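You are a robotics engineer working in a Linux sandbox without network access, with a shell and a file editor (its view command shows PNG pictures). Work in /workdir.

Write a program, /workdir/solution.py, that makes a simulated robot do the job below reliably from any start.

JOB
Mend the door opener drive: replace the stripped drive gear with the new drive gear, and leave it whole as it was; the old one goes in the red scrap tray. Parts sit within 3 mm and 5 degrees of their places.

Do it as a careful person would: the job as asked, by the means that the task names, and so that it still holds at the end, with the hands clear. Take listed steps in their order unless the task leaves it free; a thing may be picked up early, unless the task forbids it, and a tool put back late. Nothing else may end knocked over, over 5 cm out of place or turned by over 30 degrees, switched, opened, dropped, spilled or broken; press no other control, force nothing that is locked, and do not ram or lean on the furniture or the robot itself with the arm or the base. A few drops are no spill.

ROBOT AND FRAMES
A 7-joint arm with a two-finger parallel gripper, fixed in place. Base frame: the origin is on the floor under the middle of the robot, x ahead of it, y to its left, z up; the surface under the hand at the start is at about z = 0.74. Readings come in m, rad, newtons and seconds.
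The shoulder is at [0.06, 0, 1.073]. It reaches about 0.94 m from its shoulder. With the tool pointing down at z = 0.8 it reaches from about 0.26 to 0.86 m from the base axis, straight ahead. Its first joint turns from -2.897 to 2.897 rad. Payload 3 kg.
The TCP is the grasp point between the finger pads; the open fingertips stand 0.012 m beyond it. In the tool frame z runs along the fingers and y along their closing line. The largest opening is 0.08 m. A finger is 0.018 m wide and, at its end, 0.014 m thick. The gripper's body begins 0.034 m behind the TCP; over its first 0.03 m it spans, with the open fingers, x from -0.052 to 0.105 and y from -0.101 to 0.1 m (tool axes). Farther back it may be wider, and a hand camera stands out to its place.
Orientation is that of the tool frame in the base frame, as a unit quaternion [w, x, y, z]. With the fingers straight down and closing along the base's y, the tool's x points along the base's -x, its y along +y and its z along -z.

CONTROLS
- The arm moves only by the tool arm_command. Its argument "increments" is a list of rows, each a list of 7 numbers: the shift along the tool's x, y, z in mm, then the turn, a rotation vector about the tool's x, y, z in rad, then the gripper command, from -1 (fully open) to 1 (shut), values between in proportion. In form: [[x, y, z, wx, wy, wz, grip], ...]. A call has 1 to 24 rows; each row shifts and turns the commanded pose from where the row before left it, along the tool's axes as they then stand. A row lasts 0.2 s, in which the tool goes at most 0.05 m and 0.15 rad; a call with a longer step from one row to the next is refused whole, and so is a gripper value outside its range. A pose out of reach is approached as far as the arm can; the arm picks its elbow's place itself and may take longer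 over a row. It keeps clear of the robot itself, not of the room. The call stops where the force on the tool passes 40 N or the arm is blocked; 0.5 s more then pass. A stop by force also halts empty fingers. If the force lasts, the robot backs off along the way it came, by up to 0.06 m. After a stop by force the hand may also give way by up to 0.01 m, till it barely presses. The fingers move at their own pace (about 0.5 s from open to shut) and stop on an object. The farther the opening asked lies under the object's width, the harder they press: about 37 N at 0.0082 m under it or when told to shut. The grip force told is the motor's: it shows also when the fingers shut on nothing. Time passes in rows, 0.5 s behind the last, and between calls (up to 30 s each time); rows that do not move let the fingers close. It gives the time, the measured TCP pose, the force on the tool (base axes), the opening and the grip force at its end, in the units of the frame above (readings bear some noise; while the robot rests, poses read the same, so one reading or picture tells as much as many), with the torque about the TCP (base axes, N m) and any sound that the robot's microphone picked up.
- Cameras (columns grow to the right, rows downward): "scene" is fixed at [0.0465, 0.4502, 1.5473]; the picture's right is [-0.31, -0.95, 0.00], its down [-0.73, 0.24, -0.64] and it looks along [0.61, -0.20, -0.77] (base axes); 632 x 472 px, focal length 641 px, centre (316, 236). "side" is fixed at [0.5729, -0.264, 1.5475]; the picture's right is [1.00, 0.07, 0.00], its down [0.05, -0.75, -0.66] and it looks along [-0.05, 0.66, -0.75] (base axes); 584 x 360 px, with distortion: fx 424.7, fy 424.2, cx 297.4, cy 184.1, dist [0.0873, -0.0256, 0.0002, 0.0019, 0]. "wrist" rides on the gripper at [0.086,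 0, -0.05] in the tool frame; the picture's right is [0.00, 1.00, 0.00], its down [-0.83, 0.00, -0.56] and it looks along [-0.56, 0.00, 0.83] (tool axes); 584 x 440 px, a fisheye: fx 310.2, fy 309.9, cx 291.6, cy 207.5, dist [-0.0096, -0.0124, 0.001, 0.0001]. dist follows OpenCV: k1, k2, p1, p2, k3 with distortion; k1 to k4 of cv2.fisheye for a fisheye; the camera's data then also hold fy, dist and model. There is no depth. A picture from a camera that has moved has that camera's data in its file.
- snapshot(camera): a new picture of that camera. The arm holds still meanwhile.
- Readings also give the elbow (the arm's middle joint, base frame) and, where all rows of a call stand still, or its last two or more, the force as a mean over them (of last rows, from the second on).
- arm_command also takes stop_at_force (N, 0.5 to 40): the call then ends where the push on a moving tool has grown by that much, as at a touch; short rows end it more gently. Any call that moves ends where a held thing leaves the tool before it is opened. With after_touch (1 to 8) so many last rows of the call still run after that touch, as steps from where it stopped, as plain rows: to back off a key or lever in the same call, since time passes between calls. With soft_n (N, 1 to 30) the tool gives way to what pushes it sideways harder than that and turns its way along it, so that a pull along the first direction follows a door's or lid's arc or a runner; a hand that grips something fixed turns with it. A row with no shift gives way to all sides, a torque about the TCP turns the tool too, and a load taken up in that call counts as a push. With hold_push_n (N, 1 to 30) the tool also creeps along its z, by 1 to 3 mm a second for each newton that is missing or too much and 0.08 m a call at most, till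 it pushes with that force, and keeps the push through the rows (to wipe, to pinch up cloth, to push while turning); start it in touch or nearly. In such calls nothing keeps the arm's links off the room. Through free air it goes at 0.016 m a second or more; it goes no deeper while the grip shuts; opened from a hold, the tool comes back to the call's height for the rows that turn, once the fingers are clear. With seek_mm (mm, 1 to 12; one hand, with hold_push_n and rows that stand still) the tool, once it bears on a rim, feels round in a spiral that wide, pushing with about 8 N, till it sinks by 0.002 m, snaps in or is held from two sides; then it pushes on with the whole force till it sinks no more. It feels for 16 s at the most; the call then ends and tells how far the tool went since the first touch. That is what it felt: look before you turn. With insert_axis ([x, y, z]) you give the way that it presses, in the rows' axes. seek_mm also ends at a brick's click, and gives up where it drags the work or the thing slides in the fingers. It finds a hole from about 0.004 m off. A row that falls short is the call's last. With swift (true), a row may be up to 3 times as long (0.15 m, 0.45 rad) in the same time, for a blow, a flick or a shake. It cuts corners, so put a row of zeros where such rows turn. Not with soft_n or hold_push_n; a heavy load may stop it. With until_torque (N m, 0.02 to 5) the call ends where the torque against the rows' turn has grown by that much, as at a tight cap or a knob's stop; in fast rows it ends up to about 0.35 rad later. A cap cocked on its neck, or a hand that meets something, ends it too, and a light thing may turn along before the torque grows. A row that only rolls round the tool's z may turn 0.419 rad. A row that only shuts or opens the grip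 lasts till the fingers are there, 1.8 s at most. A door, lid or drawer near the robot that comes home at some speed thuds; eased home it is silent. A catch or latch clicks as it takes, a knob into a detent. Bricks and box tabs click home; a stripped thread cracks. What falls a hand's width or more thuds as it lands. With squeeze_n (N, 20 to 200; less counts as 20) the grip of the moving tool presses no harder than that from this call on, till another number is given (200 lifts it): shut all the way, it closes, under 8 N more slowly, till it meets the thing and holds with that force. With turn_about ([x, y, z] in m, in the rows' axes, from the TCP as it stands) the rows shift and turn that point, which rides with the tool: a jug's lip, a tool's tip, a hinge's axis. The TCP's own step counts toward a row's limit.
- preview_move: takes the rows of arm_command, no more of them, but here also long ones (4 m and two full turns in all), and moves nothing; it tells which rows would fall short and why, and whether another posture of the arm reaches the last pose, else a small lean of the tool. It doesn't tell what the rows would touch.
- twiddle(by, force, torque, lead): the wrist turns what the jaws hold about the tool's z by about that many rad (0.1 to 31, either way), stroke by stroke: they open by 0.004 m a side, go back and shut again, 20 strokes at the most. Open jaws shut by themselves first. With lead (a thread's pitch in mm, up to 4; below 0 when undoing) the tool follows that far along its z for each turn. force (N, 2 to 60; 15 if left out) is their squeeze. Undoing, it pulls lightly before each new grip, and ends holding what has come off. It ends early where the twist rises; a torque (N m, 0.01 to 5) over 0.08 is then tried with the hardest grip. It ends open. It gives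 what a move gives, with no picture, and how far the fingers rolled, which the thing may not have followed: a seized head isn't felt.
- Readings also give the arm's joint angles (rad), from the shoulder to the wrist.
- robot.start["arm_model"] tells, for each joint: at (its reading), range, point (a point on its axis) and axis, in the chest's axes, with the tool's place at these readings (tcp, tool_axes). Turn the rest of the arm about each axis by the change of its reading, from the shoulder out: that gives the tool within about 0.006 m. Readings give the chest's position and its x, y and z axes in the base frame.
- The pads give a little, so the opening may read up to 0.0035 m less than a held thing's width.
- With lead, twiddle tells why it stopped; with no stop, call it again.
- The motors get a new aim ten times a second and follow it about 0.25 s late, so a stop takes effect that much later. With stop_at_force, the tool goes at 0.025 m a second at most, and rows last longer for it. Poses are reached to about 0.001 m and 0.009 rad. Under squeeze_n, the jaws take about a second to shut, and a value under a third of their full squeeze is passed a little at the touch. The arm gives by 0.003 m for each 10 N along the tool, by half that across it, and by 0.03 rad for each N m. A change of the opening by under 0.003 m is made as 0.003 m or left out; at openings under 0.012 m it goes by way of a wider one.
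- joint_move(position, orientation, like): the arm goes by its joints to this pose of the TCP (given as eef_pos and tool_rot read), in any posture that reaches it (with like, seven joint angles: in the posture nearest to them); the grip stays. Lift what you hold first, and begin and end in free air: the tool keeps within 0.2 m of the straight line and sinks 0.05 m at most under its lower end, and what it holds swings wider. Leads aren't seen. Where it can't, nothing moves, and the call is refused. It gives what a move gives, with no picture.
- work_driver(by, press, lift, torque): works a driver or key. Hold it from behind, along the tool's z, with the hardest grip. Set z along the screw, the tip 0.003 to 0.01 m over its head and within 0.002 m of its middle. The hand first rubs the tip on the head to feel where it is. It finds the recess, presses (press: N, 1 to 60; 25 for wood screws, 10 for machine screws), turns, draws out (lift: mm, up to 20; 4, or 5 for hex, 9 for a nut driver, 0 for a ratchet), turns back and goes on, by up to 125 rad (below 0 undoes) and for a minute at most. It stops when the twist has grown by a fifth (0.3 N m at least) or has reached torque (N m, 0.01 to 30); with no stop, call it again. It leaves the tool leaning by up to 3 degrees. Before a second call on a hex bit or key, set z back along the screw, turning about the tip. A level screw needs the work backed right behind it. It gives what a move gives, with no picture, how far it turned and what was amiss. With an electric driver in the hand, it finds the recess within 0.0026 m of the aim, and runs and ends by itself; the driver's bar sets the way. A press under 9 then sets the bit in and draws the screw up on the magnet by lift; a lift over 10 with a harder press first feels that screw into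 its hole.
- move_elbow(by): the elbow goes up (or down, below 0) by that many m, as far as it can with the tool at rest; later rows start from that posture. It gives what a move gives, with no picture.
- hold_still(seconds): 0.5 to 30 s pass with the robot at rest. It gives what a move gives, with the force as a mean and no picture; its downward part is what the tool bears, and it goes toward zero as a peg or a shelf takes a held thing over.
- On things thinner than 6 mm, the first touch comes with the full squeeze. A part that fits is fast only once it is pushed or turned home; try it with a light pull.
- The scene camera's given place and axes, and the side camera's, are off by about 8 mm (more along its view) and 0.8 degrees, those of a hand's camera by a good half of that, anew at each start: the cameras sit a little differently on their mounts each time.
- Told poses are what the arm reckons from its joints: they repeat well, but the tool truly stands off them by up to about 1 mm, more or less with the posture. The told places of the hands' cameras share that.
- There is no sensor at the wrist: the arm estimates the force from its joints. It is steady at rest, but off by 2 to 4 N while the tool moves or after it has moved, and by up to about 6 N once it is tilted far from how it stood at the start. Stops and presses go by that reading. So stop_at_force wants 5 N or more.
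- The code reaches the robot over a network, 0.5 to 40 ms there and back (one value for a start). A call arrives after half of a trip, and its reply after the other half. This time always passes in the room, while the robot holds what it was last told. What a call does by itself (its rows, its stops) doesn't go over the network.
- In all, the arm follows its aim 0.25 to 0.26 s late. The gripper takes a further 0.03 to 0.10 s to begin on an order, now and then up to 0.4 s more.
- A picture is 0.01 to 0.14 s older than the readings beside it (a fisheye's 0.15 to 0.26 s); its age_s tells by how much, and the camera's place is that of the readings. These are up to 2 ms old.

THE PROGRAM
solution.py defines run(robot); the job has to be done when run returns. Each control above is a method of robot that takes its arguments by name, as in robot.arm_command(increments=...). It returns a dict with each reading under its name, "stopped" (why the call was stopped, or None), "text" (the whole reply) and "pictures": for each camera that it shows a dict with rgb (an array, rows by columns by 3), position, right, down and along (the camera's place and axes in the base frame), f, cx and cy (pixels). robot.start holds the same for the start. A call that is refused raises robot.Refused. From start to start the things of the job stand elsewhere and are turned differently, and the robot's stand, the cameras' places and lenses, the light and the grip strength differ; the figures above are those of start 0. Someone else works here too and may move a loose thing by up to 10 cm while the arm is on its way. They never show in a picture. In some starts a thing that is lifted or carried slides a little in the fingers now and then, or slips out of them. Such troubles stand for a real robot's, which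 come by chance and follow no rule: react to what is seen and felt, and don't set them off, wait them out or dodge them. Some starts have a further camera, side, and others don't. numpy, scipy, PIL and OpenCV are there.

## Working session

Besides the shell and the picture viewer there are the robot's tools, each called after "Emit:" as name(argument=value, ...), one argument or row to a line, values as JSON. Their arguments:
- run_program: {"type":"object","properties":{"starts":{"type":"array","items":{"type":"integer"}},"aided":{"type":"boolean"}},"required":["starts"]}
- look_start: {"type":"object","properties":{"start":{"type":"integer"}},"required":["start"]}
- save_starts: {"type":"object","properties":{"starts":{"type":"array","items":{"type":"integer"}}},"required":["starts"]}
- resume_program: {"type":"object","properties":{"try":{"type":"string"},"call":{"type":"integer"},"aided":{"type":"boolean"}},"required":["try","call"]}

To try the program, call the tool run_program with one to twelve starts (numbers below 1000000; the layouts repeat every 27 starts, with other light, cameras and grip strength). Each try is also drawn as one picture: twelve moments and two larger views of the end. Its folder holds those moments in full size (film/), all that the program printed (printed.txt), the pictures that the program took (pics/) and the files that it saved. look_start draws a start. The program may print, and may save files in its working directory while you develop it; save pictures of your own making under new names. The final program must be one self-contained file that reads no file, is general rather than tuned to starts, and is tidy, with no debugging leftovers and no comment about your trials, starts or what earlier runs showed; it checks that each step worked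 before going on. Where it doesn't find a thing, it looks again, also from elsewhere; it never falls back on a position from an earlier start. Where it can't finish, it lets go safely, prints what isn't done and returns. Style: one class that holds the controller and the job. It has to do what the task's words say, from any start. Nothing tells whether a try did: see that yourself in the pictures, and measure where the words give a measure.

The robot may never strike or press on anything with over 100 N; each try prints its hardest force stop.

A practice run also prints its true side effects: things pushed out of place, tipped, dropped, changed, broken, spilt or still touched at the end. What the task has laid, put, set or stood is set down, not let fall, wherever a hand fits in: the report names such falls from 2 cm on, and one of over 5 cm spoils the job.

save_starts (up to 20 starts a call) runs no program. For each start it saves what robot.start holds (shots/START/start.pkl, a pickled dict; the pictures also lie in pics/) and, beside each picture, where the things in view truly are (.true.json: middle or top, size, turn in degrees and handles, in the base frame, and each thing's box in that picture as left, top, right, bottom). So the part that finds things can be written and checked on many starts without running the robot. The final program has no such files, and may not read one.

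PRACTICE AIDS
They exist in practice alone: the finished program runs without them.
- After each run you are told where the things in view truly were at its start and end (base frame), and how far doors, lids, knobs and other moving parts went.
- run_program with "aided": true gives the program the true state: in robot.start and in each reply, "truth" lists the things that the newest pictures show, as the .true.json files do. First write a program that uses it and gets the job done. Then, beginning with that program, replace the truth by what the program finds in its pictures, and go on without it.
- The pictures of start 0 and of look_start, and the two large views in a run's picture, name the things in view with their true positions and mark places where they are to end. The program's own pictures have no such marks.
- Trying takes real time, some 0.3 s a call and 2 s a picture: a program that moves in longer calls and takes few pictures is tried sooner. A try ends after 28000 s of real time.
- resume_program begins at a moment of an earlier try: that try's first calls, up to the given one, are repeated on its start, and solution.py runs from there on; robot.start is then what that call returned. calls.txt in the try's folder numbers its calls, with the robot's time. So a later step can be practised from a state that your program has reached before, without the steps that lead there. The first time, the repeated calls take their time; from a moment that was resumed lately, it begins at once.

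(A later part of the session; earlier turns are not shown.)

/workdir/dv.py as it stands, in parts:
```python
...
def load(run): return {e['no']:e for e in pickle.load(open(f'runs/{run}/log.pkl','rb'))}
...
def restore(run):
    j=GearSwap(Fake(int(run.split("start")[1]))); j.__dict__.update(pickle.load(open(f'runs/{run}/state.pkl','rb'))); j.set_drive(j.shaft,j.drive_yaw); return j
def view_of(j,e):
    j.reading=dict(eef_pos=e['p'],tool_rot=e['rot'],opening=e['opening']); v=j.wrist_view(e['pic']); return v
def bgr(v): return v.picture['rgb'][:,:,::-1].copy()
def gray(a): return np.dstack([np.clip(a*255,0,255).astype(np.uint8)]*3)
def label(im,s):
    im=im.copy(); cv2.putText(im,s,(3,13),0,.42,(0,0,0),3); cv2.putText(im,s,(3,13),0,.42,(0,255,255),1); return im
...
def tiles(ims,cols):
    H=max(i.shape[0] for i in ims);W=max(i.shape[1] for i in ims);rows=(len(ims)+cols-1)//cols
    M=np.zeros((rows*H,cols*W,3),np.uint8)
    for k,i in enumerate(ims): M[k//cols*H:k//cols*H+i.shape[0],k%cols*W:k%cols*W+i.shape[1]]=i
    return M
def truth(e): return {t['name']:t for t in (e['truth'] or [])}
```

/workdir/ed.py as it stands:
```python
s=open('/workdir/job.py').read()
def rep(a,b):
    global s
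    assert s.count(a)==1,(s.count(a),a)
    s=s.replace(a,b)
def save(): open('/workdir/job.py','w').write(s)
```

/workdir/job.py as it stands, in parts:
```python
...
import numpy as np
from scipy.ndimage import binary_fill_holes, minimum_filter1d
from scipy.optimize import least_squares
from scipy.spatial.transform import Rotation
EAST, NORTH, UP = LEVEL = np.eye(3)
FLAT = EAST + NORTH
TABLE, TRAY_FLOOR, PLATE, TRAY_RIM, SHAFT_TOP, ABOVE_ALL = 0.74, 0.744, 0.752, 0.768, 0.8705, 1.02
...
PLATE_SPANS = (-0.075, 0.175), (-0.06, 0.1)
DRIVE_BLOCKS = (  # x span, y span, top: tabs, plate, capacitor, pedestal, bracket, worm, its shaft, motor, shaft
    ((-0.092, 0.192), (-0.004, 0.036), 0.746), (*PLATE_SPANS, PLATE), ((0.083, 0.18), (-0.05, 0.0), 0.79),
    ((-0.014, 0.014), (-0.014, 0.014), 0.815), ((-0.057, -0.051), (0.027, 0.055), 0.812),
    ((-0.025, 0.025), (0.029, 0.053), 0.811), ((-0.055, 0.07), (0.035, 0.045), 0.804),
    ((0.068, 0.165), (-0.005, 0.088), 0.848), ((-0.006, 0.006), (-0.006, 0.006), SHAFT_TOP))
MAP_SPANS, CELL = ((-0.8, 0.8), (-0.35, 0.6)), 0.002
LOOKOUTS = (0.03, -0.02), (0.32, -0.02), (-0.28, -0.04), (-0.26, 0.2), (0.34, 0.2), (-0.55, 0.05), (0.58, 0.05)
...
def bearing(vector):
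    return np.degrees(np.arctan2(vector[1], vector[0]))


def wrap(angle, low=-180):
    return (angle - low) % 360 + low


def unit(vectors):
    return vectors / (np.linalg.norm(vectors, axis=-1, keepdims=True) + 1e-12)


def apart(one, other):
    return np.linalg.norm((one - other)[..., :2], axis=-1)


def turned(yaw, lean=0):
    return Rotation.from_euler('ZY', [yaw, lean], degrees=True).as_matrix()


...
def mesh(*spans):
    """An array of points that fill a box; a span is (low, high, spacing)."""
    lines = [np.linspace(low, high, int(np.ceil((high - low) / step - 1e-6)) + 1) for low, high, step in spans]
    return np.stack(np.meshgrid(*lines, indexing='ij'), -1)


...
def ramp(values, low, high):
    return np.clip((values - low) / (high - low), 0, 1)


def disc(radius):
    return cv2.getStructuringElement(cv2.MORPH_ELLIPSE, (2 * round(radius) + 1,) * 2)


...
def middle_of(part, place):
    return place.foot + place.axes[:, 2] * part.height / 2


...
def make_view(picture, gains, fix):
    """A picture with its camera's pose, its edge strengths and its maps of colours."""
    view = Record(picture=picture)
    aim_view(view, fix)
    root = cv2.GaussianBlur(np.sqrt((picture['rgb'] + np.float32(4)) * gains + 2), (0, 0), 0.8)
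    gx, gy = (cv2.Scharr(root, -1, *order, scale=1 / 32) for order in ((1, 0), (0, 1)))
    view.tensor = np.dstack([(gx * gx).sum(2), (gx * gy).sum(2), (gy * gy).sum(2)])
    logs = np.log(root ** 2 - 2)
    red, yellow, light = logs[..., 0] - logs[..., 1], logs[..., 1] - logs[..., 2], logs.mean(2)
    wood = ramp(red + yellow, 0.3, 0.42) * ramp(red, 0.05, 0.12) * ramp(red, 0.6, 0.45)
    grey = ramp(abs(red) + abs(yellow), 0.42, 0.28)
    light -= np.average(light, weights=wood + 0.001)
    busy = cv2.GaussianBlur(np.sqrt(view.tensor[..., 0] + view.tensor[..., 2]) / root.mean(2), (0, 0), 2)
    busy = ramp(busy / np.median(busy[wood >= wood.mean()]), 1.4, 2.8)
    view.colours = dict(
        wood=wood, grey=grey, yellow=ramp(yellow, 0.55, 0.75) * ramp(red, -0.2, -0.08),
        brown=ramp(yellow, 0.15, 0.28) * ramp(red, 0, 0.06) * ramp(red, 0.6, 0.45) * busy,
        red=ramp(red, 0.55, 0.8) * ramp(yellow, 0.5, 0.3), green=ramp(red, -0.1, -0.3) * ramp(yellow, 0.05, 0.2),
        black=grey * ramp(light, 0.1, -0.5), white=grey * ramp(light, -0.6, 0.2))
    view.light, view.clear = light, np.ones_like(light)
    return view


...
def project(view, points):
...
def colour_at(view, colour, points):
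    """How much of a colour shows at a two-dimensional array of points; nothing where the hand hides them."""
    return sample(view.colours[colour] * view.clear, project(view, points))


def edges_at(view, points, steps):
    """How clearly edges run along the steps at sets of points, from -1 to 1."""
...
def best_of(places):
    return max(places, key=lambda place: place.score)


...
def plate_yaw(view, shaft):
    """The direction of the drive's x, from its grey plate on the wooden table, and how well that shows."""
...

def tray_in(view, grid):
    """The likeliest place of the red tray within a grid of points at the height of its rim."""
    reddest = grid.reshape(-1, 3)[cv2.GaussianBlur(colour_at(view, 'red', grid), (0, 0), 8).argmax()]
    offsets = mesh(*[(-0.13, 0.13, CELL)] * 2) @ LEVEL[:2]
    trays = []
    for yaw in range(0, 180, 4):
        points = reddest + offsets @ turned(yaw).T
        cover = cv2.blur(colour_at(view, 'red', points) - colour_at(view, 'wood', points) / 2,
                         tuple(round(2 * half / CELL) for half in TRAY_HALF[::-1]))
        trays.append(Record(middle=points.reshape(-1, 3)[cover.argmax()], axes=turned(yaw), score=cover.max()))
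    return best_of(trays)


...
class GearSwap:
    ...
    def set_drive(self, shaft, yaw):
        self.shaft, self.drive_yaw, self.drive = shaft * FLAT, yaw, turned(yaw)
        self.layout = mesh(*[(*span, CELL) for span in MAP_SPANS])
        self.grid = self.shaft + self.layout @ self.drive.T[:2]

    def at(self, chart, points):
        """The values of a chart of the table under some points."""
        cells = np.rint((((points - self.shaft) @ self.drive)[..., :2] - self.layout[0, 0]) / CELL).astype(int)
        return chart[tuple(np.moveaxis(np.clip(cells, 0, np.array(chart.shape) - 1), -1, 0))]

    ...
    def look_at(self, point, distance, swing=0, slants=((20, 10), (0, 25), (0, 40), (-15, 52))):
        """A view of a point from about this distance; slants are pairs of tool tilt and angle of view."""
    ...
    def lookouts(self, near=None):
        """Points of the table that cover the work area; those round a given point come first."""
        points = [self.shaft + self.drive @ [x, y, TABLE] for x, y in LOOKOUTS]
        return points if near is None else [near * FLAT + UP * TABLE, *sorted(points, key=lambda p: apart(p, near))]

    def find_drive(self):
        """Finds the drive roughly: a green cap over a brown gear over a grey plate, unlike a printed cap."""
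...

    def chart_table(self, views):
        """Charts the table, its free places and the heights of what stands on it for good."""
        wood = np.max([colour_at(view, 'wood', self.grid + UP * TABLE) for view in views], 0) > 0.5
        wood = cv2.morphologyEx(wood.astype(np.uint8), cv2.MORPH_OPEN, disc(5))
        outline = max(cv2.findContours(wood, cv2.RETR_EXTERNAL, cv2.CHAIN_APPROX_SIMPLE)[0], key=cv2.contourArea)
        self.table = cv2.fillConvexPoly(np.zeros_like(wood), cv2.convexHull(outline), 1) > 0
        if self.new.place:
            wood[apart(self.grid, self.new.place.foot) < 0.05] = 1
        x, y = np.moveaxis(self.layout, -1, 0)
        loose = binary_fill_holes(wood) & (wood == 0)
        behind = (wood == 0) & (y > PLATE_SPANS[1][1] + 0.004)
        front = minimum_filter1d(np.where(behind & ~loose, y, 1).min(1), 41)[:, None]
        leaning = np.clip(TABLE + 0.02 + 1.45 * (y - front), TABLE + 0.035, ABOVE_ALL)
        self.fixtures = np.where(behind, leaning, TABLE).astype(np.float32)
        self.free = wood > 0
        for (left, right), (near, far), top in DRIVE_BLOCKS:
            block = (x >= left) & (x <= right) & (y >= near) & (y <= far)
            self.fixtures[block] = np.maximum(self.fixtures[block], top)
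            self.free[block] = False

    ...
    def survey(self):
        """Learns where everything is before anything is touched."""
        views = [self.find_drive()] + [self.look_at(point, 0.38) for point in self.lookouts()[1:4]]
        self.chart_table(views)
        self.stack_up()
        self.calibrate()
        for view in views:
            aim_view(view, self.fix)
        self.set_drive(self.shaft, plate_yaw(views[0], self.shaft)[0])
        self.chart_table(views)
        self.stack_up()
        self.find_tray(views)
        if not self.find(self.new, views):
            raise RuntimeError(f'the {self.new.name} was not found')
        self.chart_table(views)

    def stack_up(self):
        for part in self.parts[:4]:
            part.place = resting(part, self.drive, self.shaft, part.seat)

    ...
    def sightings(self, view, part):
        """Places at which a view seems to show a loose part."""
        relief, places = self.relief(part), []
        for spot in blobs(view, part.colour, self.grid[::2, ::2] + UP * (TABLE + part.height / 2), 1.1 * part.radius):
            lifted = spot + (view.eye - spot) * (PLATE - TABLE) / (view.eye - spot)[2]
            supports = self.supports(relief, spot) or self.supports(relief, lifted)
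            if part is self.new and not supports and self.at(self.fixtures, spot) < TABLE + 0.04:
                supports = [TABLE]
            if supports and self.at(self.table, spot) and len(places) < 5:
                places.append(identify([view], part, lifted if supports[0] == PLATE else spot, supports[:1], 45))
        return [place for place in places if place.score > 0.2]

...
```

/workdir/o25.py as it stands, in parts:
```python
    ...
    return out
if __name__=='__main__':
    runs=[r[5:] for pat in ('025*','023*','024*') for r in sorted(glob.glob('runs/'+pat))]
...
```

View /workdir/v/a.png

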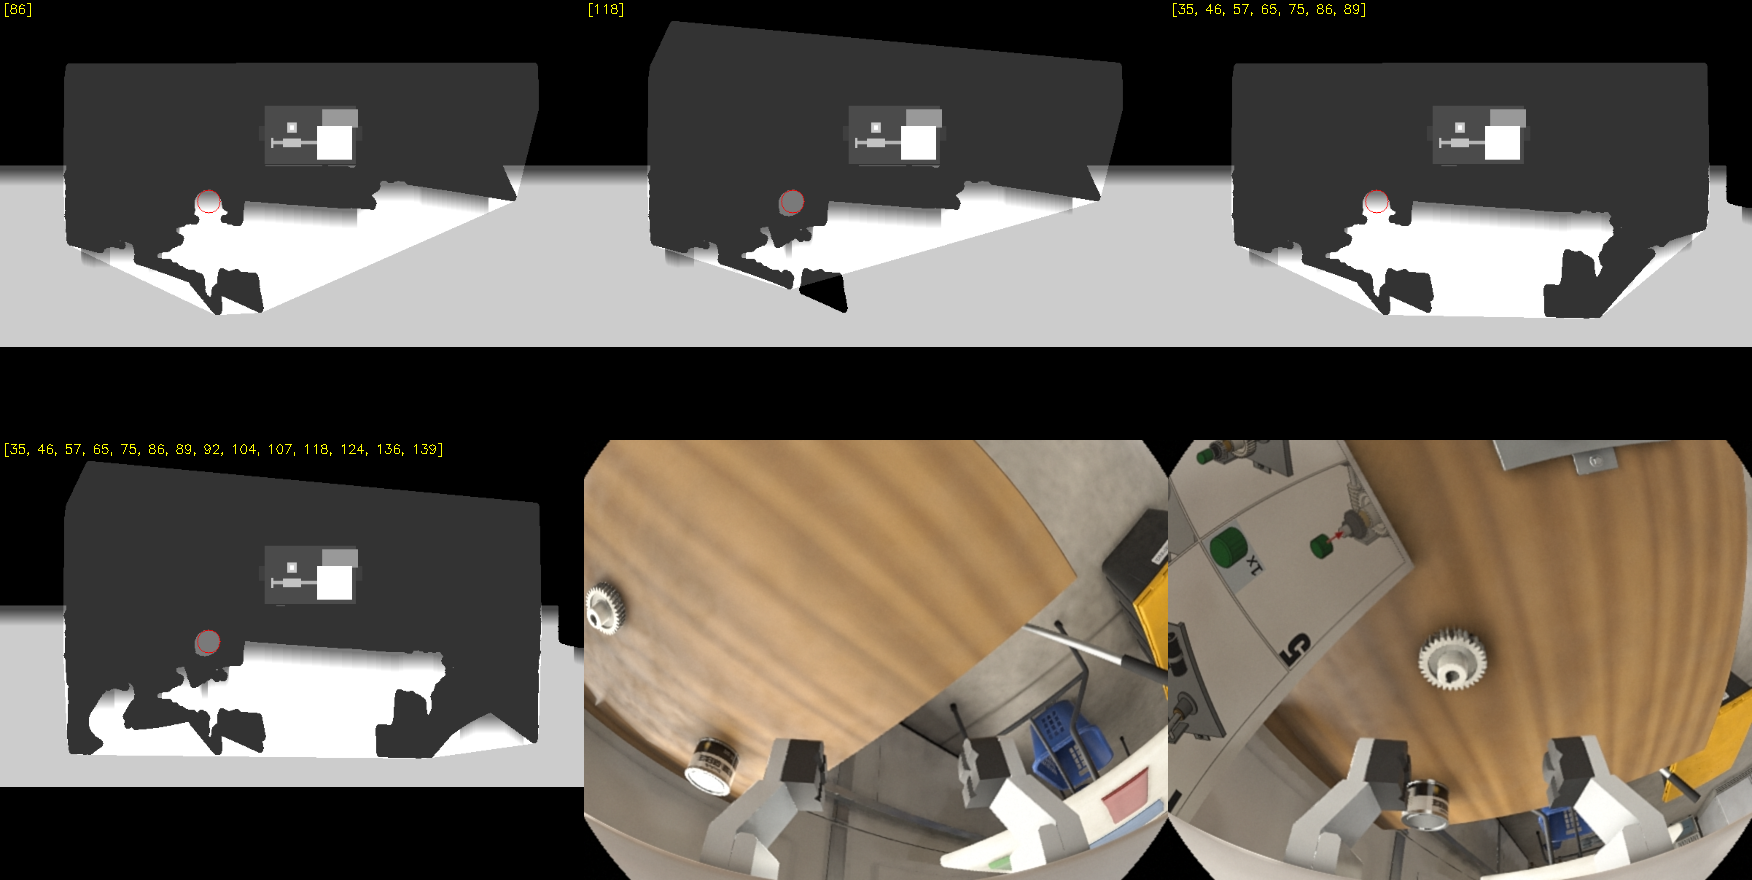

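```bash
cd /workdir && cat > o28.py <<'EOF'
from dv import *
import json
rows={}
def add(k,T):
    for t in T:
        if 'centre' in t: rows.setdefault(k%27,{}).setdefault(t['name'],t)
for k in range(100):
    for f in glob.glob(f'shots/{k}/pics/*.true.json'):
        d=json.load(open(f)); add(k,d if isinstance(d,list) else d.get('things',d.get('truth',[])))
for r in glob.glob('runs/*/log.pkl'):
    k=int(r.split('start')[1].split('/')[0])
    try: L=pickle.load(open(r,'rb'))
    except Exception: continue
    for e in L[:14]:
        if isinstance(e,dict) and e.get('truth'): add(k,e['truth'])
for k in sorted(rows):
    T=rows[k]; c=T['retainer cap']; S=np.array(c['centre']); D=turned(c['yaw']); s=f"{k:2} {S[:2]} {c['yaw']:.0f} "
    for n in T:
        if n in('leaflet','new drive gear','scrap tray','gear grease can') or n not in ('retainer cap','shaft collar','limit gear','stripped drive gear'):
            t=T[n]; s+=f"| {n[:5]} {np.round(((np.array(t['centre'])-S)@D)[:2],2)} "+(f"y{t['yaw']-c['yaw']:.0f} {t['size']}" if n=='leaflet' else '')
    print(s)
pickle.dump(rows,open('layouts.pkl','wb'))
EOF
python o28.py
```

```text
 0 [0.495 0.325] -45 | new d [-0.15  0.18] | leafl [0.14 0.33] y-7 [0.42, 0.193, 0.265]| scrap [ 0.27 -0.  ] | gear  [-0.47  0.34] 
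 1 [0.53  0.502] -45 | new d [-0.24  0.09] | leafl [0.08 0.27] y1 [0.42, 0.193, 0.265]| scrap [ 0.34 -0.05] | gear  [-0.47  0.34] 
 2 [0.495 0.396] -45 | new d [-0.25  0.1 ] | leafl [0.08 0.27] y18 [0.42, 0.193, 0.265]| scrap [ 0.31 -0.04] | gear  [-0.47  0.34] 
 3 [0.672 0.431] -45 | new d [-0.19 -0.06] | leafl [-0.    0.23] y13 [0.42, 0.193, 0.265]| scrap [ 0.26 -0.08] | gear  [-0.47  0.34] 
 4 [0.495 0.467] -45 | new d [-0.05 -0.11] | scrap [ 0.29 -0.09] | leafl [0.11 0.25] y7 [0.42, 0.193, 0.265]
 5 [0.46  0.361] -45 | new d [-0.21 -0.01] | leafl [-0.04  0.24] y9 [0.42, 0.193, 0.265]| scrap [ 0.29 -0.07] | gear  [-0.47  0.34] 
 6 [0.601 0.431] -45 | new d [-0.17 -0.02] | leafl [-0.07  0.27] y-16 [0.42, 0.193, 0.265]| scrap [ 0.3  -0.01] 
 7 [0.495 0.467] -45 | new d [-0.17  0.07] | scrap [ 0.3  -0.06] | leafl [0.12 0.26] y-7 [0.42, 0.193, 0.265]| gear  [-0.47  0.34] 
 8 [0.566 0.396] -45 | new d [-0.12 -0.06] | leafl [-0.08  0.2 ] y7 [0.42, 0.193, 0.265]| scrap [ 0.33 -0.03] | gear  [-0.47  0.34] 
 9 [0.495 0.325] -45 | new d [-0.21  0.07] | leafl [0.01 0.3 ] y6 [0.42, 0.193, 0.265]| scrap [ 0.32 -0.07] | gear  [-0.47  0.34] 
10 [0.53  0.431] -45 | new d [-0.07 -0.11] | leafl [0.1  0.31] y12 [0.42, 0.193, 0.265]| scrap [ 0.27 -0.06] 
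11 [0.566 0.396] -45 | new d [-0.01 -0.11] | scrap [ 0.25 -0.1 ] | leafl [-0.01  0.28] y14 [0.42, 0.193, 0.265]| gear  [-0.47  0.34] 
12 [0.495 0.467] -45 | new d [-0.18  0.14] | leafl [0.11 0.28] y7 [0.42, 0.193, 0.265]| scrap [ 0.28 -0.07] | gear  [-0.47  0.34] 
13 [0.601 0.431] -45 | new d [-0.18  0.04] | leafl [-0.02  0.22] y-6 [0.42, 0.193, 0.265]| scrap [ 0.34 -0.07] | gear  [-0.47  0.34] 
14 [0.566 0.396] -45 | new d [-0.15 -0.05] | leafl [-0.01  0.29] y14 [0.42, 0.193, 0.265]| scrap [0.28 0.06] | gear  [-0.47  0.34] 
15 [0.53  0.502] -45 | new d [-0.21 -0.06] | leafl [0.1  0.27] y15 [0.42, 0.193, 0.265]| scrap [0.31 0.02] 
16 [0.566 0.467] -45 | new d [-0.19  0.02] | leafl [0.  0.3] y-8 [0.42, 0.193, 0.265]| scrap [ 0.32 -0.05] | gear  [-0.47  0.34] 
17 [0.46  0.431] -45 | new d [-0.2  -0.03] | scrap [ 0.26 -0.07] | leafl [0.13 0.27] y15 [0.42, 0.193, 0.265]| gear  [-0.47  0.34] 
18 [ 0.58 -0.02] -90 | new d [-0.2  -0.09] | leafl [0.   0.28] y-20 [0.42, 0.193, 0.265]| scrap [ 0.33 -0.06] | gear  [-0.47  0.34] 
19 [0.566 0.467] -45 | new d [-0.3  -0.04] | scrap [ 0.3  -0.07] | leafl [-0.01  0.22] y12 [0.42, 0.193, 0.265]| gear  [-0.47  0.34] 
20 [0.566 0.396] -45 | new d [-0.21  0.1 ] | scrap [ 0.32 -0.06] | leafl [0.1  0.27] y10 [0.42, 0.193, 0.265]| gear  [-0.47  0.34] 
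21 [0.46  0.431] -45 | new d [-0.23  0.2 ] | scrap [ 0.34 -0.03] | leafl [0.07 0.31] y5 [0.42, 0.193, 0.265]| gear  [-0.47  0.34] 
22 [0.495 0.467] -45 | new d [-0.15 -0.09] | leafl [0.02 0.3 ] y20 [0.42, 0.193, 0.265]| scrap [0.29 0.01] 
23 [0.495 0.396] -45 | new d [-0.1   0.15] | scrap [0.29 0.04] | leafl [0.1  0.34] y-2 [0.42, 0.193, 0.265]| gear  [-0.47  0.34] 
24 [0.566 0.396] -45 | new d [-0.13 -0.04] | leafl [-0.03  0.25] y10 [0.42, 0.193, 0.265]| scrap [ 0.28 -0.01] | gear  [-0.47  0.34] 
25 [0.389 0.431] -45 | new d [-0.15  0.05] | scrap [0.34 0.04] | leafl [-0.08  0.25] y-12 [0.42, 0.193, 0.265]| gear  [-0.47  0.34] 
26 [0.495 0.396] -45 | new d [-0.22  0.17] | leafl [0.13 0.26] y17 [0.42, 0.193, 0.265]| scrap [ 0.33 -0.01] | gear  [-0.47  0.34] 
```

```bash
cd /workdir && cat > o29.py <<'EOF'
from dv import *
rows=pickle.load(open('layouts.pkl','rb')); ims=[]
for run in ('026_start48','026_start50','025_start60'):
    j=restore(run); L=load(run); ns=sorted(L); t=rows[int(run.split('start')[1])%27]['leaflet']
    for n in (ns[1],ns[2],ns[4]):
        v=view_of(j,L[n]); im=bgr(v); im[v.clear==0]=im[v.clear==0]*.7
        M=np.array(t['centre'])*FLAT+UP*TABLE; R=turned(t['yaw'])
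        C=np.array([[-.21,-.0965,0],[.21,-.0965,0],[.21,0,.265],[-.21,0,.265],[-.21,-.0965,0],[-.21,.0965,0],[-.21,0,.265]])
        P=np.vstack([np.linspace(a,b,25) for a,b in zip(C,C[1:])])
        for q in project(v,M+P@R.T): cv2.circle(im,(int(q[0]),int(q[1])),1,(0,0,255),-1)
        ims.append(label(im,f'{run} {n}'))
cv2.imwrite('v/a.png',cv2.resize(tiles(ims,3),None,fx=.8,fy=.8,interpolation=cv2.INTER_AREA))
EOF
python o29.py
```

```text
(no output)
```

View /workdir/v/a.png

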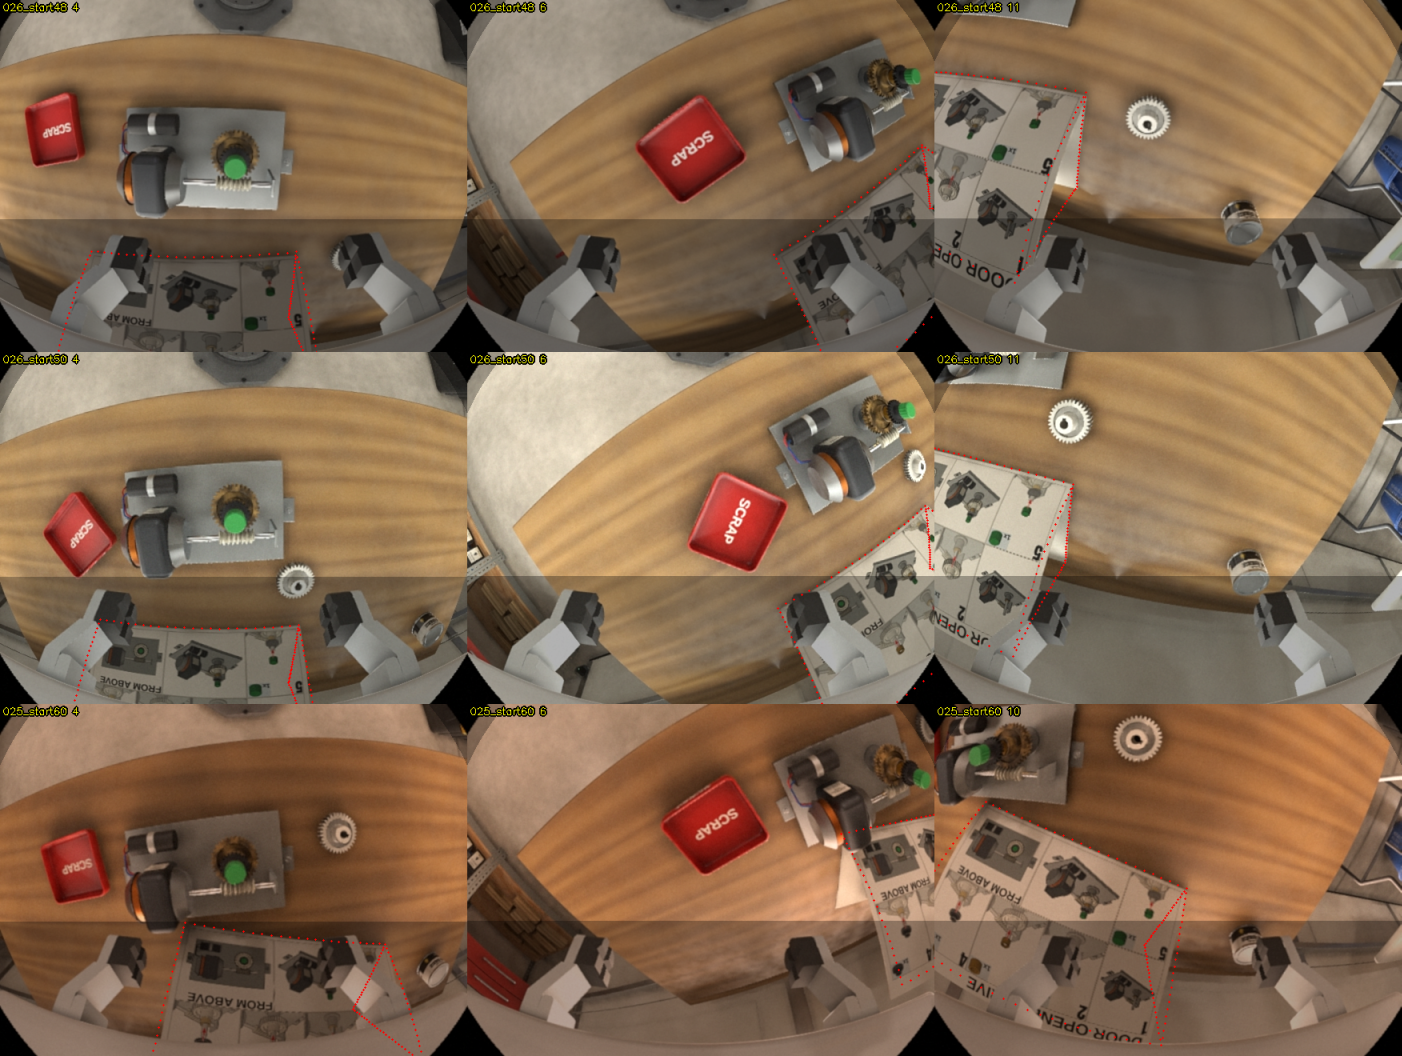

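```bash
cd /workdir && cat > o30.py <<'EOF'
from dv import *
rows=pickle.load(open('layouts.pkl','rb'))
# slope of the front face
res=[]
for run in ('026_start48','026_start50','025_start60','026_start53','025_start74'):
    j=restore(run); L=load(run); ns=sorted(L); t=rows[int(run.split('start')[1])%27]['leaflet']
    R=turned(t['yaw']); M=np.array(t['centre'])*FLAT+UP*TABLE+R@[0,-.0965,0]
    v=view_of(j,L[ns[4]]); v.clear[:]=1; best=[]
    for run_ in np.arange(.06,.2,.005):
        up=np.array([0,run_,.265]); P=np.linspace(0,.7,20)[:,None]*up+[-.21,0,0]
        sc=max(edges_at(v,(M+(P+[d,0,0])@R.T)[None],np.tile(unit(up)@R.T*.001,(20,1))).mean() for d in np.arange(-.006,.0061,.001))
        best.append((round(sc,2),round(run_,3)))
    print(run,sorted(best)[-3:])
EOF
python o30.py
```

```text
026_start48 [(np.float64(0.44), np.float64(0.155)), (np.float64(0.44), np.float64(0.16)), (np.float64(0.45), np.float64(0.15))]
026_start50 [(np.float64(0.43), np.float64(0.165)), (np.float64(0.45), np.float64(0.15)), (np.float64(0.46), np.float64(0.145))]
025_start60 [(np.float64(0.39), np.float64(0.155)), (np.float64(0.4), np.float64(0.145)), (np.float64(0.4), np.float64(0.15))]
026_start53 [(np.float64(0.3), np.float64(0.15)), (np.float64(0.3), np.float64(0.155)), (np.float64(0.31), np.float64(0.145))]
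025_start74 [(np.float64(0.38), np.float64(0.145)), (np.float64(0.39), np.float64(0.155)), (np.float64(0.41), np.float64(0.15))]
```

```bash
cd /workdir && cat > o31.py <<'EOF'
from dv import *
from multiprocessing import Pool
rows=pickle.load(open('layouts.pkl','rb'))
LEAFLET_WIDTH, LEAFLET_SLOPE = 0.42, 1.77
def leaflet_in(views, near, near_yaw):
    def edge(points, along, inward):
        return np.max([np.maximum(edges_at(view, points, along * 0.001), 0) * colour_at(view, 'grey', points + inward * 0.008)
                       * (0.3 + colour_at(view, 'wood', points - inward * 0.008)) for view in views], 0)
    lines = []
    for yaw in near_yaw + np.arange(-30, 30.1, 0.75):
        along, inward, _ = turned(yaw).T
        points = near + mesh((-0.15, 0.15, CELL), (-0.45, 0.45, 0.015)) @ [inward, along]
        cover = cv2.blur(edge(points, along[None], inward), (round(LEAFLET_WIDTH / 0.015) + 1, 1), borderType=cv2.BORDER_CONSTANT)
        lines.append(Record(middle=points.reshape(-1, 3)[cover.argmax()], axes=turned(yaw), score=cover.max()))
    line = best_of(lines)
    first=line.middle.copy()
    along, inward, _ = line.axes.T
    rise = unit(inward + UP * LEAFLET_SLOPE)
    middles = line.middle + along * np.arange(-0.12, 0.12, 0.001)[:, None]
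    scores = sum(maximum_filter1d(edge(middles[:, None] + along * side * LEAFLET_WIDTH / 2 + rise * np.linspace(0, 0.15, 16)[:, None], rise[None], -along * side).mean(1), 7) for side in (-1, 1))
    scores = scores + 2*edge(middles[:,None]+along*np.linspace(-.21,.21,43)[:,None],along[None],inward).mean(1)
    line.middle = middles[scores.argmax()]
    return line,first,scores.max()
from scipy.ndimage import maximum_filter1d
def work(run):
    try: j=restore(run)
    except Exception as e: return run+' '+repr(e)[:50]
    j.held=None; L=load(run); ns=sorted(L); t=rows[int(run.split('start')[1])%27]['leaflet']
    a=[n for n in ns if L[n]['tag'].endswith('find_drive/look_at')][-1:]+[n for n in ns if L[n]['tag'].endswith('survey/look_at')][:3]
    views=[view_of(j,L[n]) for n in a]; t0=time.time()
    l,first,sc=leaflet_in(views,j.shaft+j.drive@[.03,.2,TABLE],j.drive_yaw)
    R=turned(t['yaw']); M=np.array(t['centre'])*FLAT+UP*TABLE+R@[0,-.0965,0]
    return f"{run} first {np.round((first-M)@R*1000)[:2]} then {np.round((l.middle-M)@R*1000)[:2]} yaw {wrap(bearing(l.axes[:,0])-t['yaw']):.1f} sc {l.score:.2f} {sc:.2f} {time.time()-t0:.1f}s"
if __name__=='__main__':
    runs=[r[5:] for pat in ('025*','026*','019*','017*') for r in sorted(glob.glob('runs/'+pat))]
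    with Pool(2) as p: print('\n'.join(p.map(work,runs)))
EOF
OMP_NUM_THREADS=1 python o31.py
```

```text
025_start32 first [-0.  2.] then [3. 2.] yaw 0.0 sc 0.92 2.89 0.8s
025_start47 first [-26.   4.] then [1. 4.] yaw -0.4 sc 0.77 1.83 1.2s
025_start60 first [-3.  2.] then [0. 2.] yaw -0.3 sc 0.86 2.57 1.1s
025_start68 first [1. 3.] then [3. 3.] yaw 0.5 sc 1.04 2.76 0.6s
025_start74 first [-10.   2.] then [4. 2.] yaw -0.2 sc 0.88 1.98 0.9s
025_start79 first [-4.  0.] then [2. 0.] yaw -0.0 sc 0.91 2.77 0.8s
025_start84 first [11.  4.] then [3. 4.] yaw -0.2 sc 0.93 3.09 1.3s
025_start92 first [3. 4.] then [5. 4.] yaw 1.0 sc 1.02 2.80 0.7s
026_start47 first [-11.   4.] then [-2.  4.] yaw -0.2 sc 0.77 1.80 0.6s
026_start48 first [-69.   3.] then [-13.   3.] yaw -0.3 sc 0.64 1.45 0.9s
026_start49 first [6. 4.] then [6. 4.] yaw 0.1 sc 1.02 2.41 0.6s
026_start50 first [-65.   2.] then [-1.  2.] yaw 0.7 sc 0.79 1.89 0.7s
026_start51 first [1. 3.] then [-1.  3.] yaw 0.2 sc 0.89 2.59 0.8s
026_start52 first [-3.  3.] then [3. 3.] yaw 0.5 sc 0.95 3.00 0.8s
026_start53 first [-99.   0.] then [4. 0.] yaw 0.1 sc 0.56 1.67 0.6s
026_start84 first [-3.  5.] then [4. 5.] yaw 0.3 sc 0.94 3.06 0.9s
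019_start27 first [-52.   1.] then [2. 2.] yaw 0.1 sc 0.77 1.84 0.9s
019_start28 first [-4.  5.] then [-8.  5.] yaw 0.9 sc 0.92 2.13 0.7s
019_start30 first [-3.  3.] then [5. 3.] yaw 0.3 sc 0.99 3.82 0.7s
019_start31 first [-73.   5.] then [-5.  6.] yaw 0.7 sc 0.71 1.82 0.7s
019_start32 first [-686. -726.] then [-806. -738.] yaw 6.0 sc 0.00 0.00 0.3s
019_start33 first [-16.   3.] then [3. 3.] yaw -0.7 sc 0.88 2.63 0.7s
019_start34 first [5. 3.] then [2. 3.] yaw 0.2 sc 0.94 2.40 0.7s
019_start36 first [-6.  4.] then [-8.  4.] yaw 0.7 sc 0.89 2.12 0.7s
017_start11 first [3. 1.] then [2. 1.] yaw 0.1 sc 0.94 2.23 0.9s
017_start17 first [-114.    3.] then [3. 4.] yaw 0.5 sc 0.65 1.68 0.7s
017_start20 first [-26.   4.] then [3. 4.] yaw -0.2 sc 0.83 1.93 1.0s
017_start22 first [4. 2.] then [2. 3.] yaw -0.5 sc 1.02 2.66 0.8s
017_start24 first [2. 5.] then [1. 5.] yaw -0.2 sc 0.93 2.66 1.1s
017_start25 first [-5.  4.] then [1. 4.] yaw 0.2 sc 0.99 3.39 0.7s
017_start29 first [-57.   4.] then [-2.  5.] yaw 0.9 sc 0.78 2.10 1.0s
017_start35 first [-7.  2.] then [-1.  2.] yaw -0.3 sc 0.79 3.32 0.7s
```

```bash
cd /workdir && python - <<'EOF'
import ed
from ed import *
rep("from scipy.ndimage import binary_fill_holes, minimum_filter1d\n","from scipy.ndimage import maximum_filter1d\n")
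rep("MAP_SPANS, CELL =","LEAFLET_WIDTH, LEAFLET_DEPTH, LEAFLET_SLOPE, CAN_TOP = 0.42, 0.193, 1.77, 0.802\nMAP_SPANS, CELL =")
rep("""    busy = ramp(busy / np.median(busy[wood >= wood.mean()]), 1.4, 2.8)
    view.colours = dict(
        wood=wood, grey=grey, yellow=ramp(yellow, 0.55, 0.75) * ramp(red, -0.2, -0.08),
        brown=ramp(yellow, 0.15, 0.28) * ramp(red, 0, 0.06) * ramp(red, 0.6, 0.45) * busy,
""","""    busy /= np.median(busy[wood >= wood.mean()])
    view.colours = dict(
        wood=wood, grey=grey, bare=np.maximum(wood, ramp(cv2.dilate(busy, disc(8)), 6, 4)),
        yellow=ramp(yellow, 0.55, 0.75) * ramp(red, -0.2, -0.08),
        brown=ramp(yellow, 0.15, 0.28) * ramp(red, 0, 0.06) * ramp(red, 0.6, 0.45) * ramp(busy, 1.4, 2.8),
""")
rep('''def tray_in(view, grid):''','''def leaflet_in(views, near, near_yaw):
    """The place of the leaflet that leans behind the drive: the middle of its lower edge, and its axes."""
    def border(points, way, inward):
        return np.max([edges_at(view, points, way[None] * 0.001).clip(0) * colour_at(view, 'grey', points + inward)
                       * (0.3 + colour_at(view, 'wood', points - inward)) for view in views], 0)

    lines = []
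    for yaw in near_yaw + np.arange(-35, 35, 0.75):
        along, back, _ = turned(yaw).T
        points = near + mesh((-0.15, 0.15, CELL), (-0.45, 0.45, LEAFLET_WIDTH / 28)) @ [back, along]
        cover = cv2.blur(border(points, along, back * 0.008), (29, 1), borderType=cv2.BORDER_CONSTANT)
        lines.append(Record(middle=points.reshape(-1, 3)[cover.argmax()], axes=turned(yaw), score=cover.max()))
    leaflet = best_of(lines)
    along, back, _ = leaflet.axes.T
    rise, half = unit(back + UP * LEAFLET_SLOPE), along * LEAFLET_WIDTH / 2
    middles = leaflet.middle + along * np.arange(-0.16, 0.16, 0.001)[:, None, None]
    scores = 2 * border(middles + np.linspace(-half, half, 43), along, back * 0.008).mean(1)
    for side in (-1, 1):
        flanks = border(middles + side * half + np.linspace(0, rise * 0.15, 16), rise, -side * along * 0.008)
        scores += maximum_filter1d(flanks.mean(1), 7)
    leaflet.middle = middles[scores.argmax(), 0]
    return leaflet


def tray_in(view, grid):''')
a=ed.s.index("    def chart_table(self"); b=ed.s.index("        for (left, right), (near, far), top in DRIVE_BLOCKS")
ed.s=ed.s[:a]+'''    def chart_table(self, views):
        """Charts the table, its free places and the heights of what stands on it for good."""
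        wood, bare = (np.max([colour_at(view, kind, self.grid + UP * TABLE) for view in views], 0) > 0.5
                      for kind in ('wood', 'bare'))
        wood = cv2.morphologyEx(wood.astype(np.uint8), cv2.MORPH_OPEN, disc(5))
        outline = max(cv2.findContours(wood, cv2.RETR_EXTERNAL, cv2.CHAIN_APPROX_SIMPLE)[0], key=cv2.contourArea)
        self.table = cv2.fillConvexPoly(np.zeros_like(wood), cv2.convexHull(outline), 1) > 0
        if self.new.place:
            bare |= apart(self.grid, self.new.place.foot) < 0.06
        x, y = np.moveaxis(self.layout, -1, 0)
        self.fixtures = np.where(bare | (y < PLATE_SPANS[1][1] + 0.004), TABLE, CAN_TOP).astype(np.float32)
        along, back, _ = np.moveaxis((self.grid - self.leaflet.middle) @ self.leaflet.axes, -1, 0)
        under = (abs(along) < LEAFLET_WIDTH / 2 + 0.012) & (back > -0.006) & (back < LEAFLET_DEPTH + 0.01)
        self.fixtures[under] = np.minimum(TABLE + 0.03 + LEAFLET_SLOPE * back, ABOVE_ALL)[under]
        self.free = bare & self.table & ~under
'''+ed.s[b:]
rep("""        views = [self.find_drive()] + [self.look_at(point, 0.38) for point in self.lookouts()[1:4]]
        self.chart_table(views)
""","""        views = [self.find_drive()] + [self.look_at(point, 0.38) for point in self.lookouts()[1:5]]
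        self.chart_room(views)
""")
rep("""        self.set_drive(self.shaft, plate_yaw(views[0], self.shaft)[0])
        self.chart_table(views)
""","""        self.set_drive(self.shaft, plate_yaw(views[0], self.shaft)[0])
        self.chart_room(views)
""")
ed.s=ed.s.replace("self.chart_room(views)","self.chart_table(views)")
rep("""        along, back, _ = np.moveaxis((self.grid - self.leaflet.middle) @ self.leaflet.axes, -1, 0)
""","""        leaflet = leaflet_in(views, self.shaft + self.drive @ [0.03, 0.2, TABLE], self.drive_yaw)
        along, back, _ = np.moveaxis((self.grid - leaflet.middle) @ leaflet.axes, -1, 0)
""")
rep("""            if part is self.new and not supports and self.at(self.fixtures, spot) < TABLE + 0.04:
""","""            if part is self.new and not supports and abs(self.at(self.fixtures, spot) - CAN_TOP) < 1e-5:
""")
save()
EOF
cat > o32.py <<'EOF'
from dv import *
ims=[]
for run in sys.argv[1:]:
    j=restore(run); j.held=None; L=load(run); ns=sorted(L)
    a=[n for n in ns if L[n]['tag'].endswith('find_drive/look_at')][:2][-1:]+[n for n in ns if L[n]['tag'].endswith('survey/look_at')][:4]
    views=[view_of(j,L[n]) for n in a]; j.new.place=None; j.chart_table(views)
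    im=gray(np.clip((j.fixtures-.74)*3+(j.fixtures>.741)*.2,0,.8)+j.table*.2); im[j.free]=(0,90,0)
    ims.append(label(cv2.resize(im.transpose(1,0,2),(500,297)),run))
    if len(sys.argv)<5: ims+=[cv2.resize(x,(394,297)) for x in (bgr(views[3]),gray(views[3].colours['bare']))]
cv2.imwrite('v/a.png',tiles(ims,3))
EOF
python o32.py 026_start48 025_start60 025_start68
```

```text
(no output)
```

View /workdir/v/a.png

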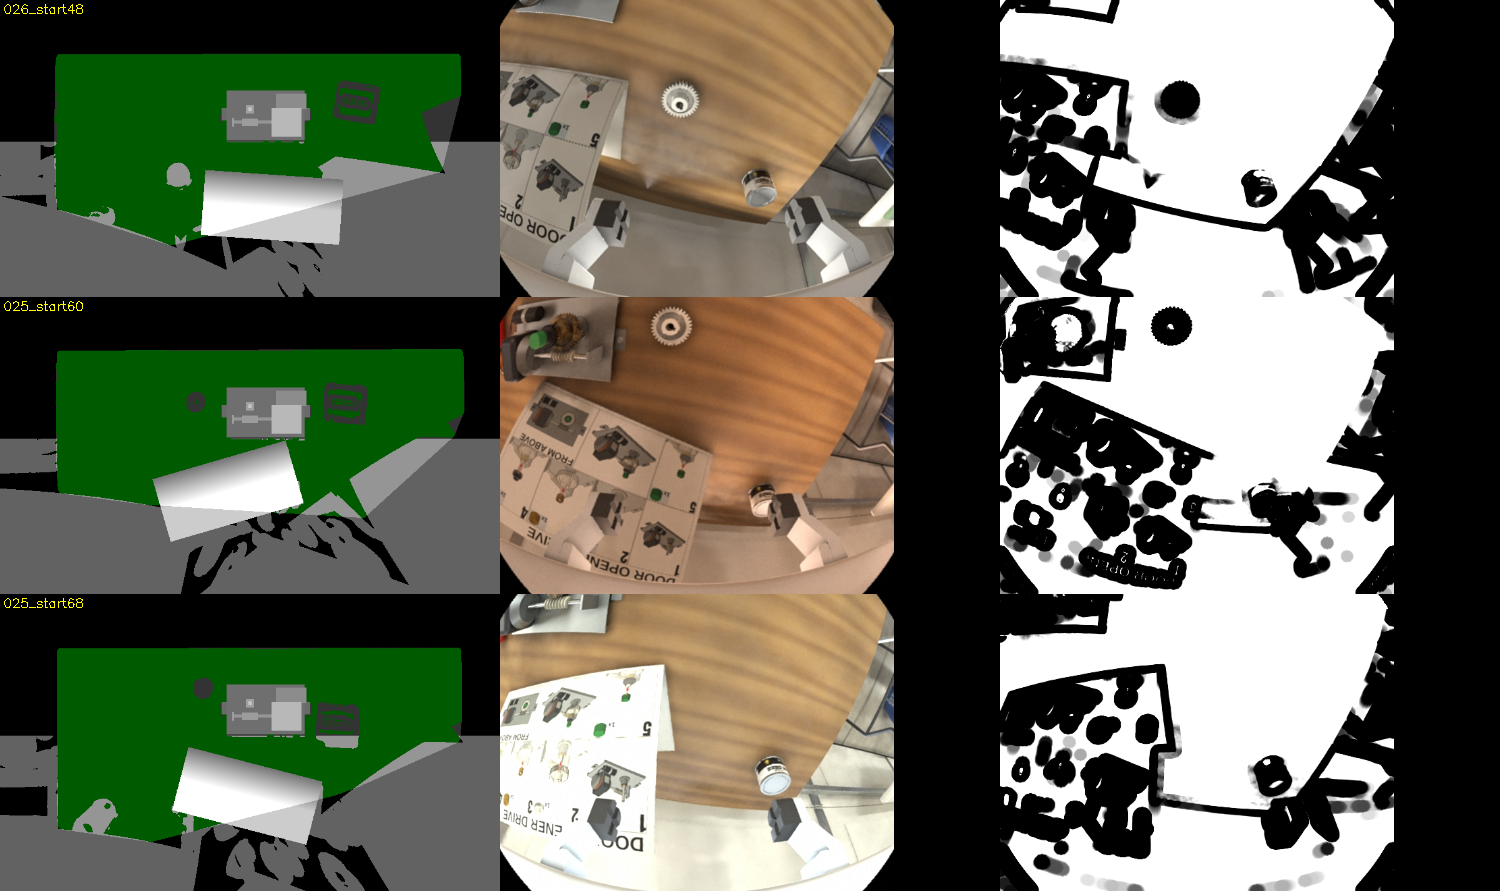

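```bash
cd /workdir && python - <<'EOF'
from ed import *
rep("abs(self.at(self.fixtures, spot) - CAN_TOP) < 1e-5:","self.at(self.fixtures, spot) < CAN_TOP + 0.001:")
rep("""            bare |= apart(self.grid, self.new.place.foot) < 0.06
""","""            bare |= (apart(self.grid, self.new.place.foot) < 0.06) | (apart(self.grid, self.tray.middle) < 0.11)
""")
rep("bare | (y < PLATE_SPANS[1][1] + 0.004), TABLE","bare | (y < PLATE_SPANS[1][1] + 0.015), TABLE")
save()
EOF
cat > o33.py <<'EOF'
from dv import *
from multiprocessing import Pool
def work(run):
    j=restore(run); j.held=None; L=load(run); ns=sorted(L)
    a=[n for n in ns if L[n]['tag'].endswith('find_drive/look_at')][:2][-1:]+[n for n in ns if L[n]['tag'].endswith('survey/look_at')][:3]
    views=[view_of(j,L[n]) for n in a]; j.new.place=None; j.chart_table(views); j.stack_up()
    c=[truth(L[n])['new drive gear']['centre'] for n in a if 'new drive gear' in truth(L[n])][-1]
    P=sorted([p for v in views for p in j.sightings(v,j.new)],key=lambda p:-p.score)
    return run+' '+' '.join(f"{p.score:.2f}{'*' if apart(middle_of(j.new,p),np.array(c))<.01 else ''}" for p in P[:6])
if __name__=='__main__':
    runs=[r[5:] for pat in ('025*','026*') for r in sorted(glob.glob('runs/'+pat))]
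    with Pool(2) as p: print('\n'.join(p.map(work,runs)))
EOF
OMP_NUM_THREADS=1 python o33.py; awk 'length>120' job.py
```

```text
025_start32 0.84* 0.73* 0.65* 0.30 0.30 0.30
025_start47 0.79* 0.61* 0.60* 0.46 0.33 0.32
025_start60 0.87* 0.82* 0.73* 0.40 0.30 0.30
025_start68 0.88* 0.83* 0.32 0.27 0.27 0.26
025_start74 0.86* 0.57* 0.54* 0.42 0.33 0.31
025_start79 0.83* 0.66* 0.56* 0.30* 0.30 0.29
025_start84 0.79* 0.71* 0.35 0.30 0.29 0.25
025_start92 0.89* 0.66* 0.32 0.30 0.28 0.27
026_start47 0.77* 0.63* 0.60* 0.45 0.34 0.32
026_start48 0.69* 0.30 0.30 0.27 0.27 0.25
026_start49 0.85* 0.81* 0.64* 0.35 0.31 0.27
026_start50 0.81* 0.60* 0.56* 0.30 0.30 0.29
026_start51 0.82* 0.81* 0.39 0.28 0.27 0.26
026_start52 0.76* 0.65* 0.64* 0.29 0.28 0.28*
026_start53 0.73* 0.36 0.34 0.31 0.29 0.27
026_start84 0.80* 0.72* 0.34 0.29 0.25 0.24
```

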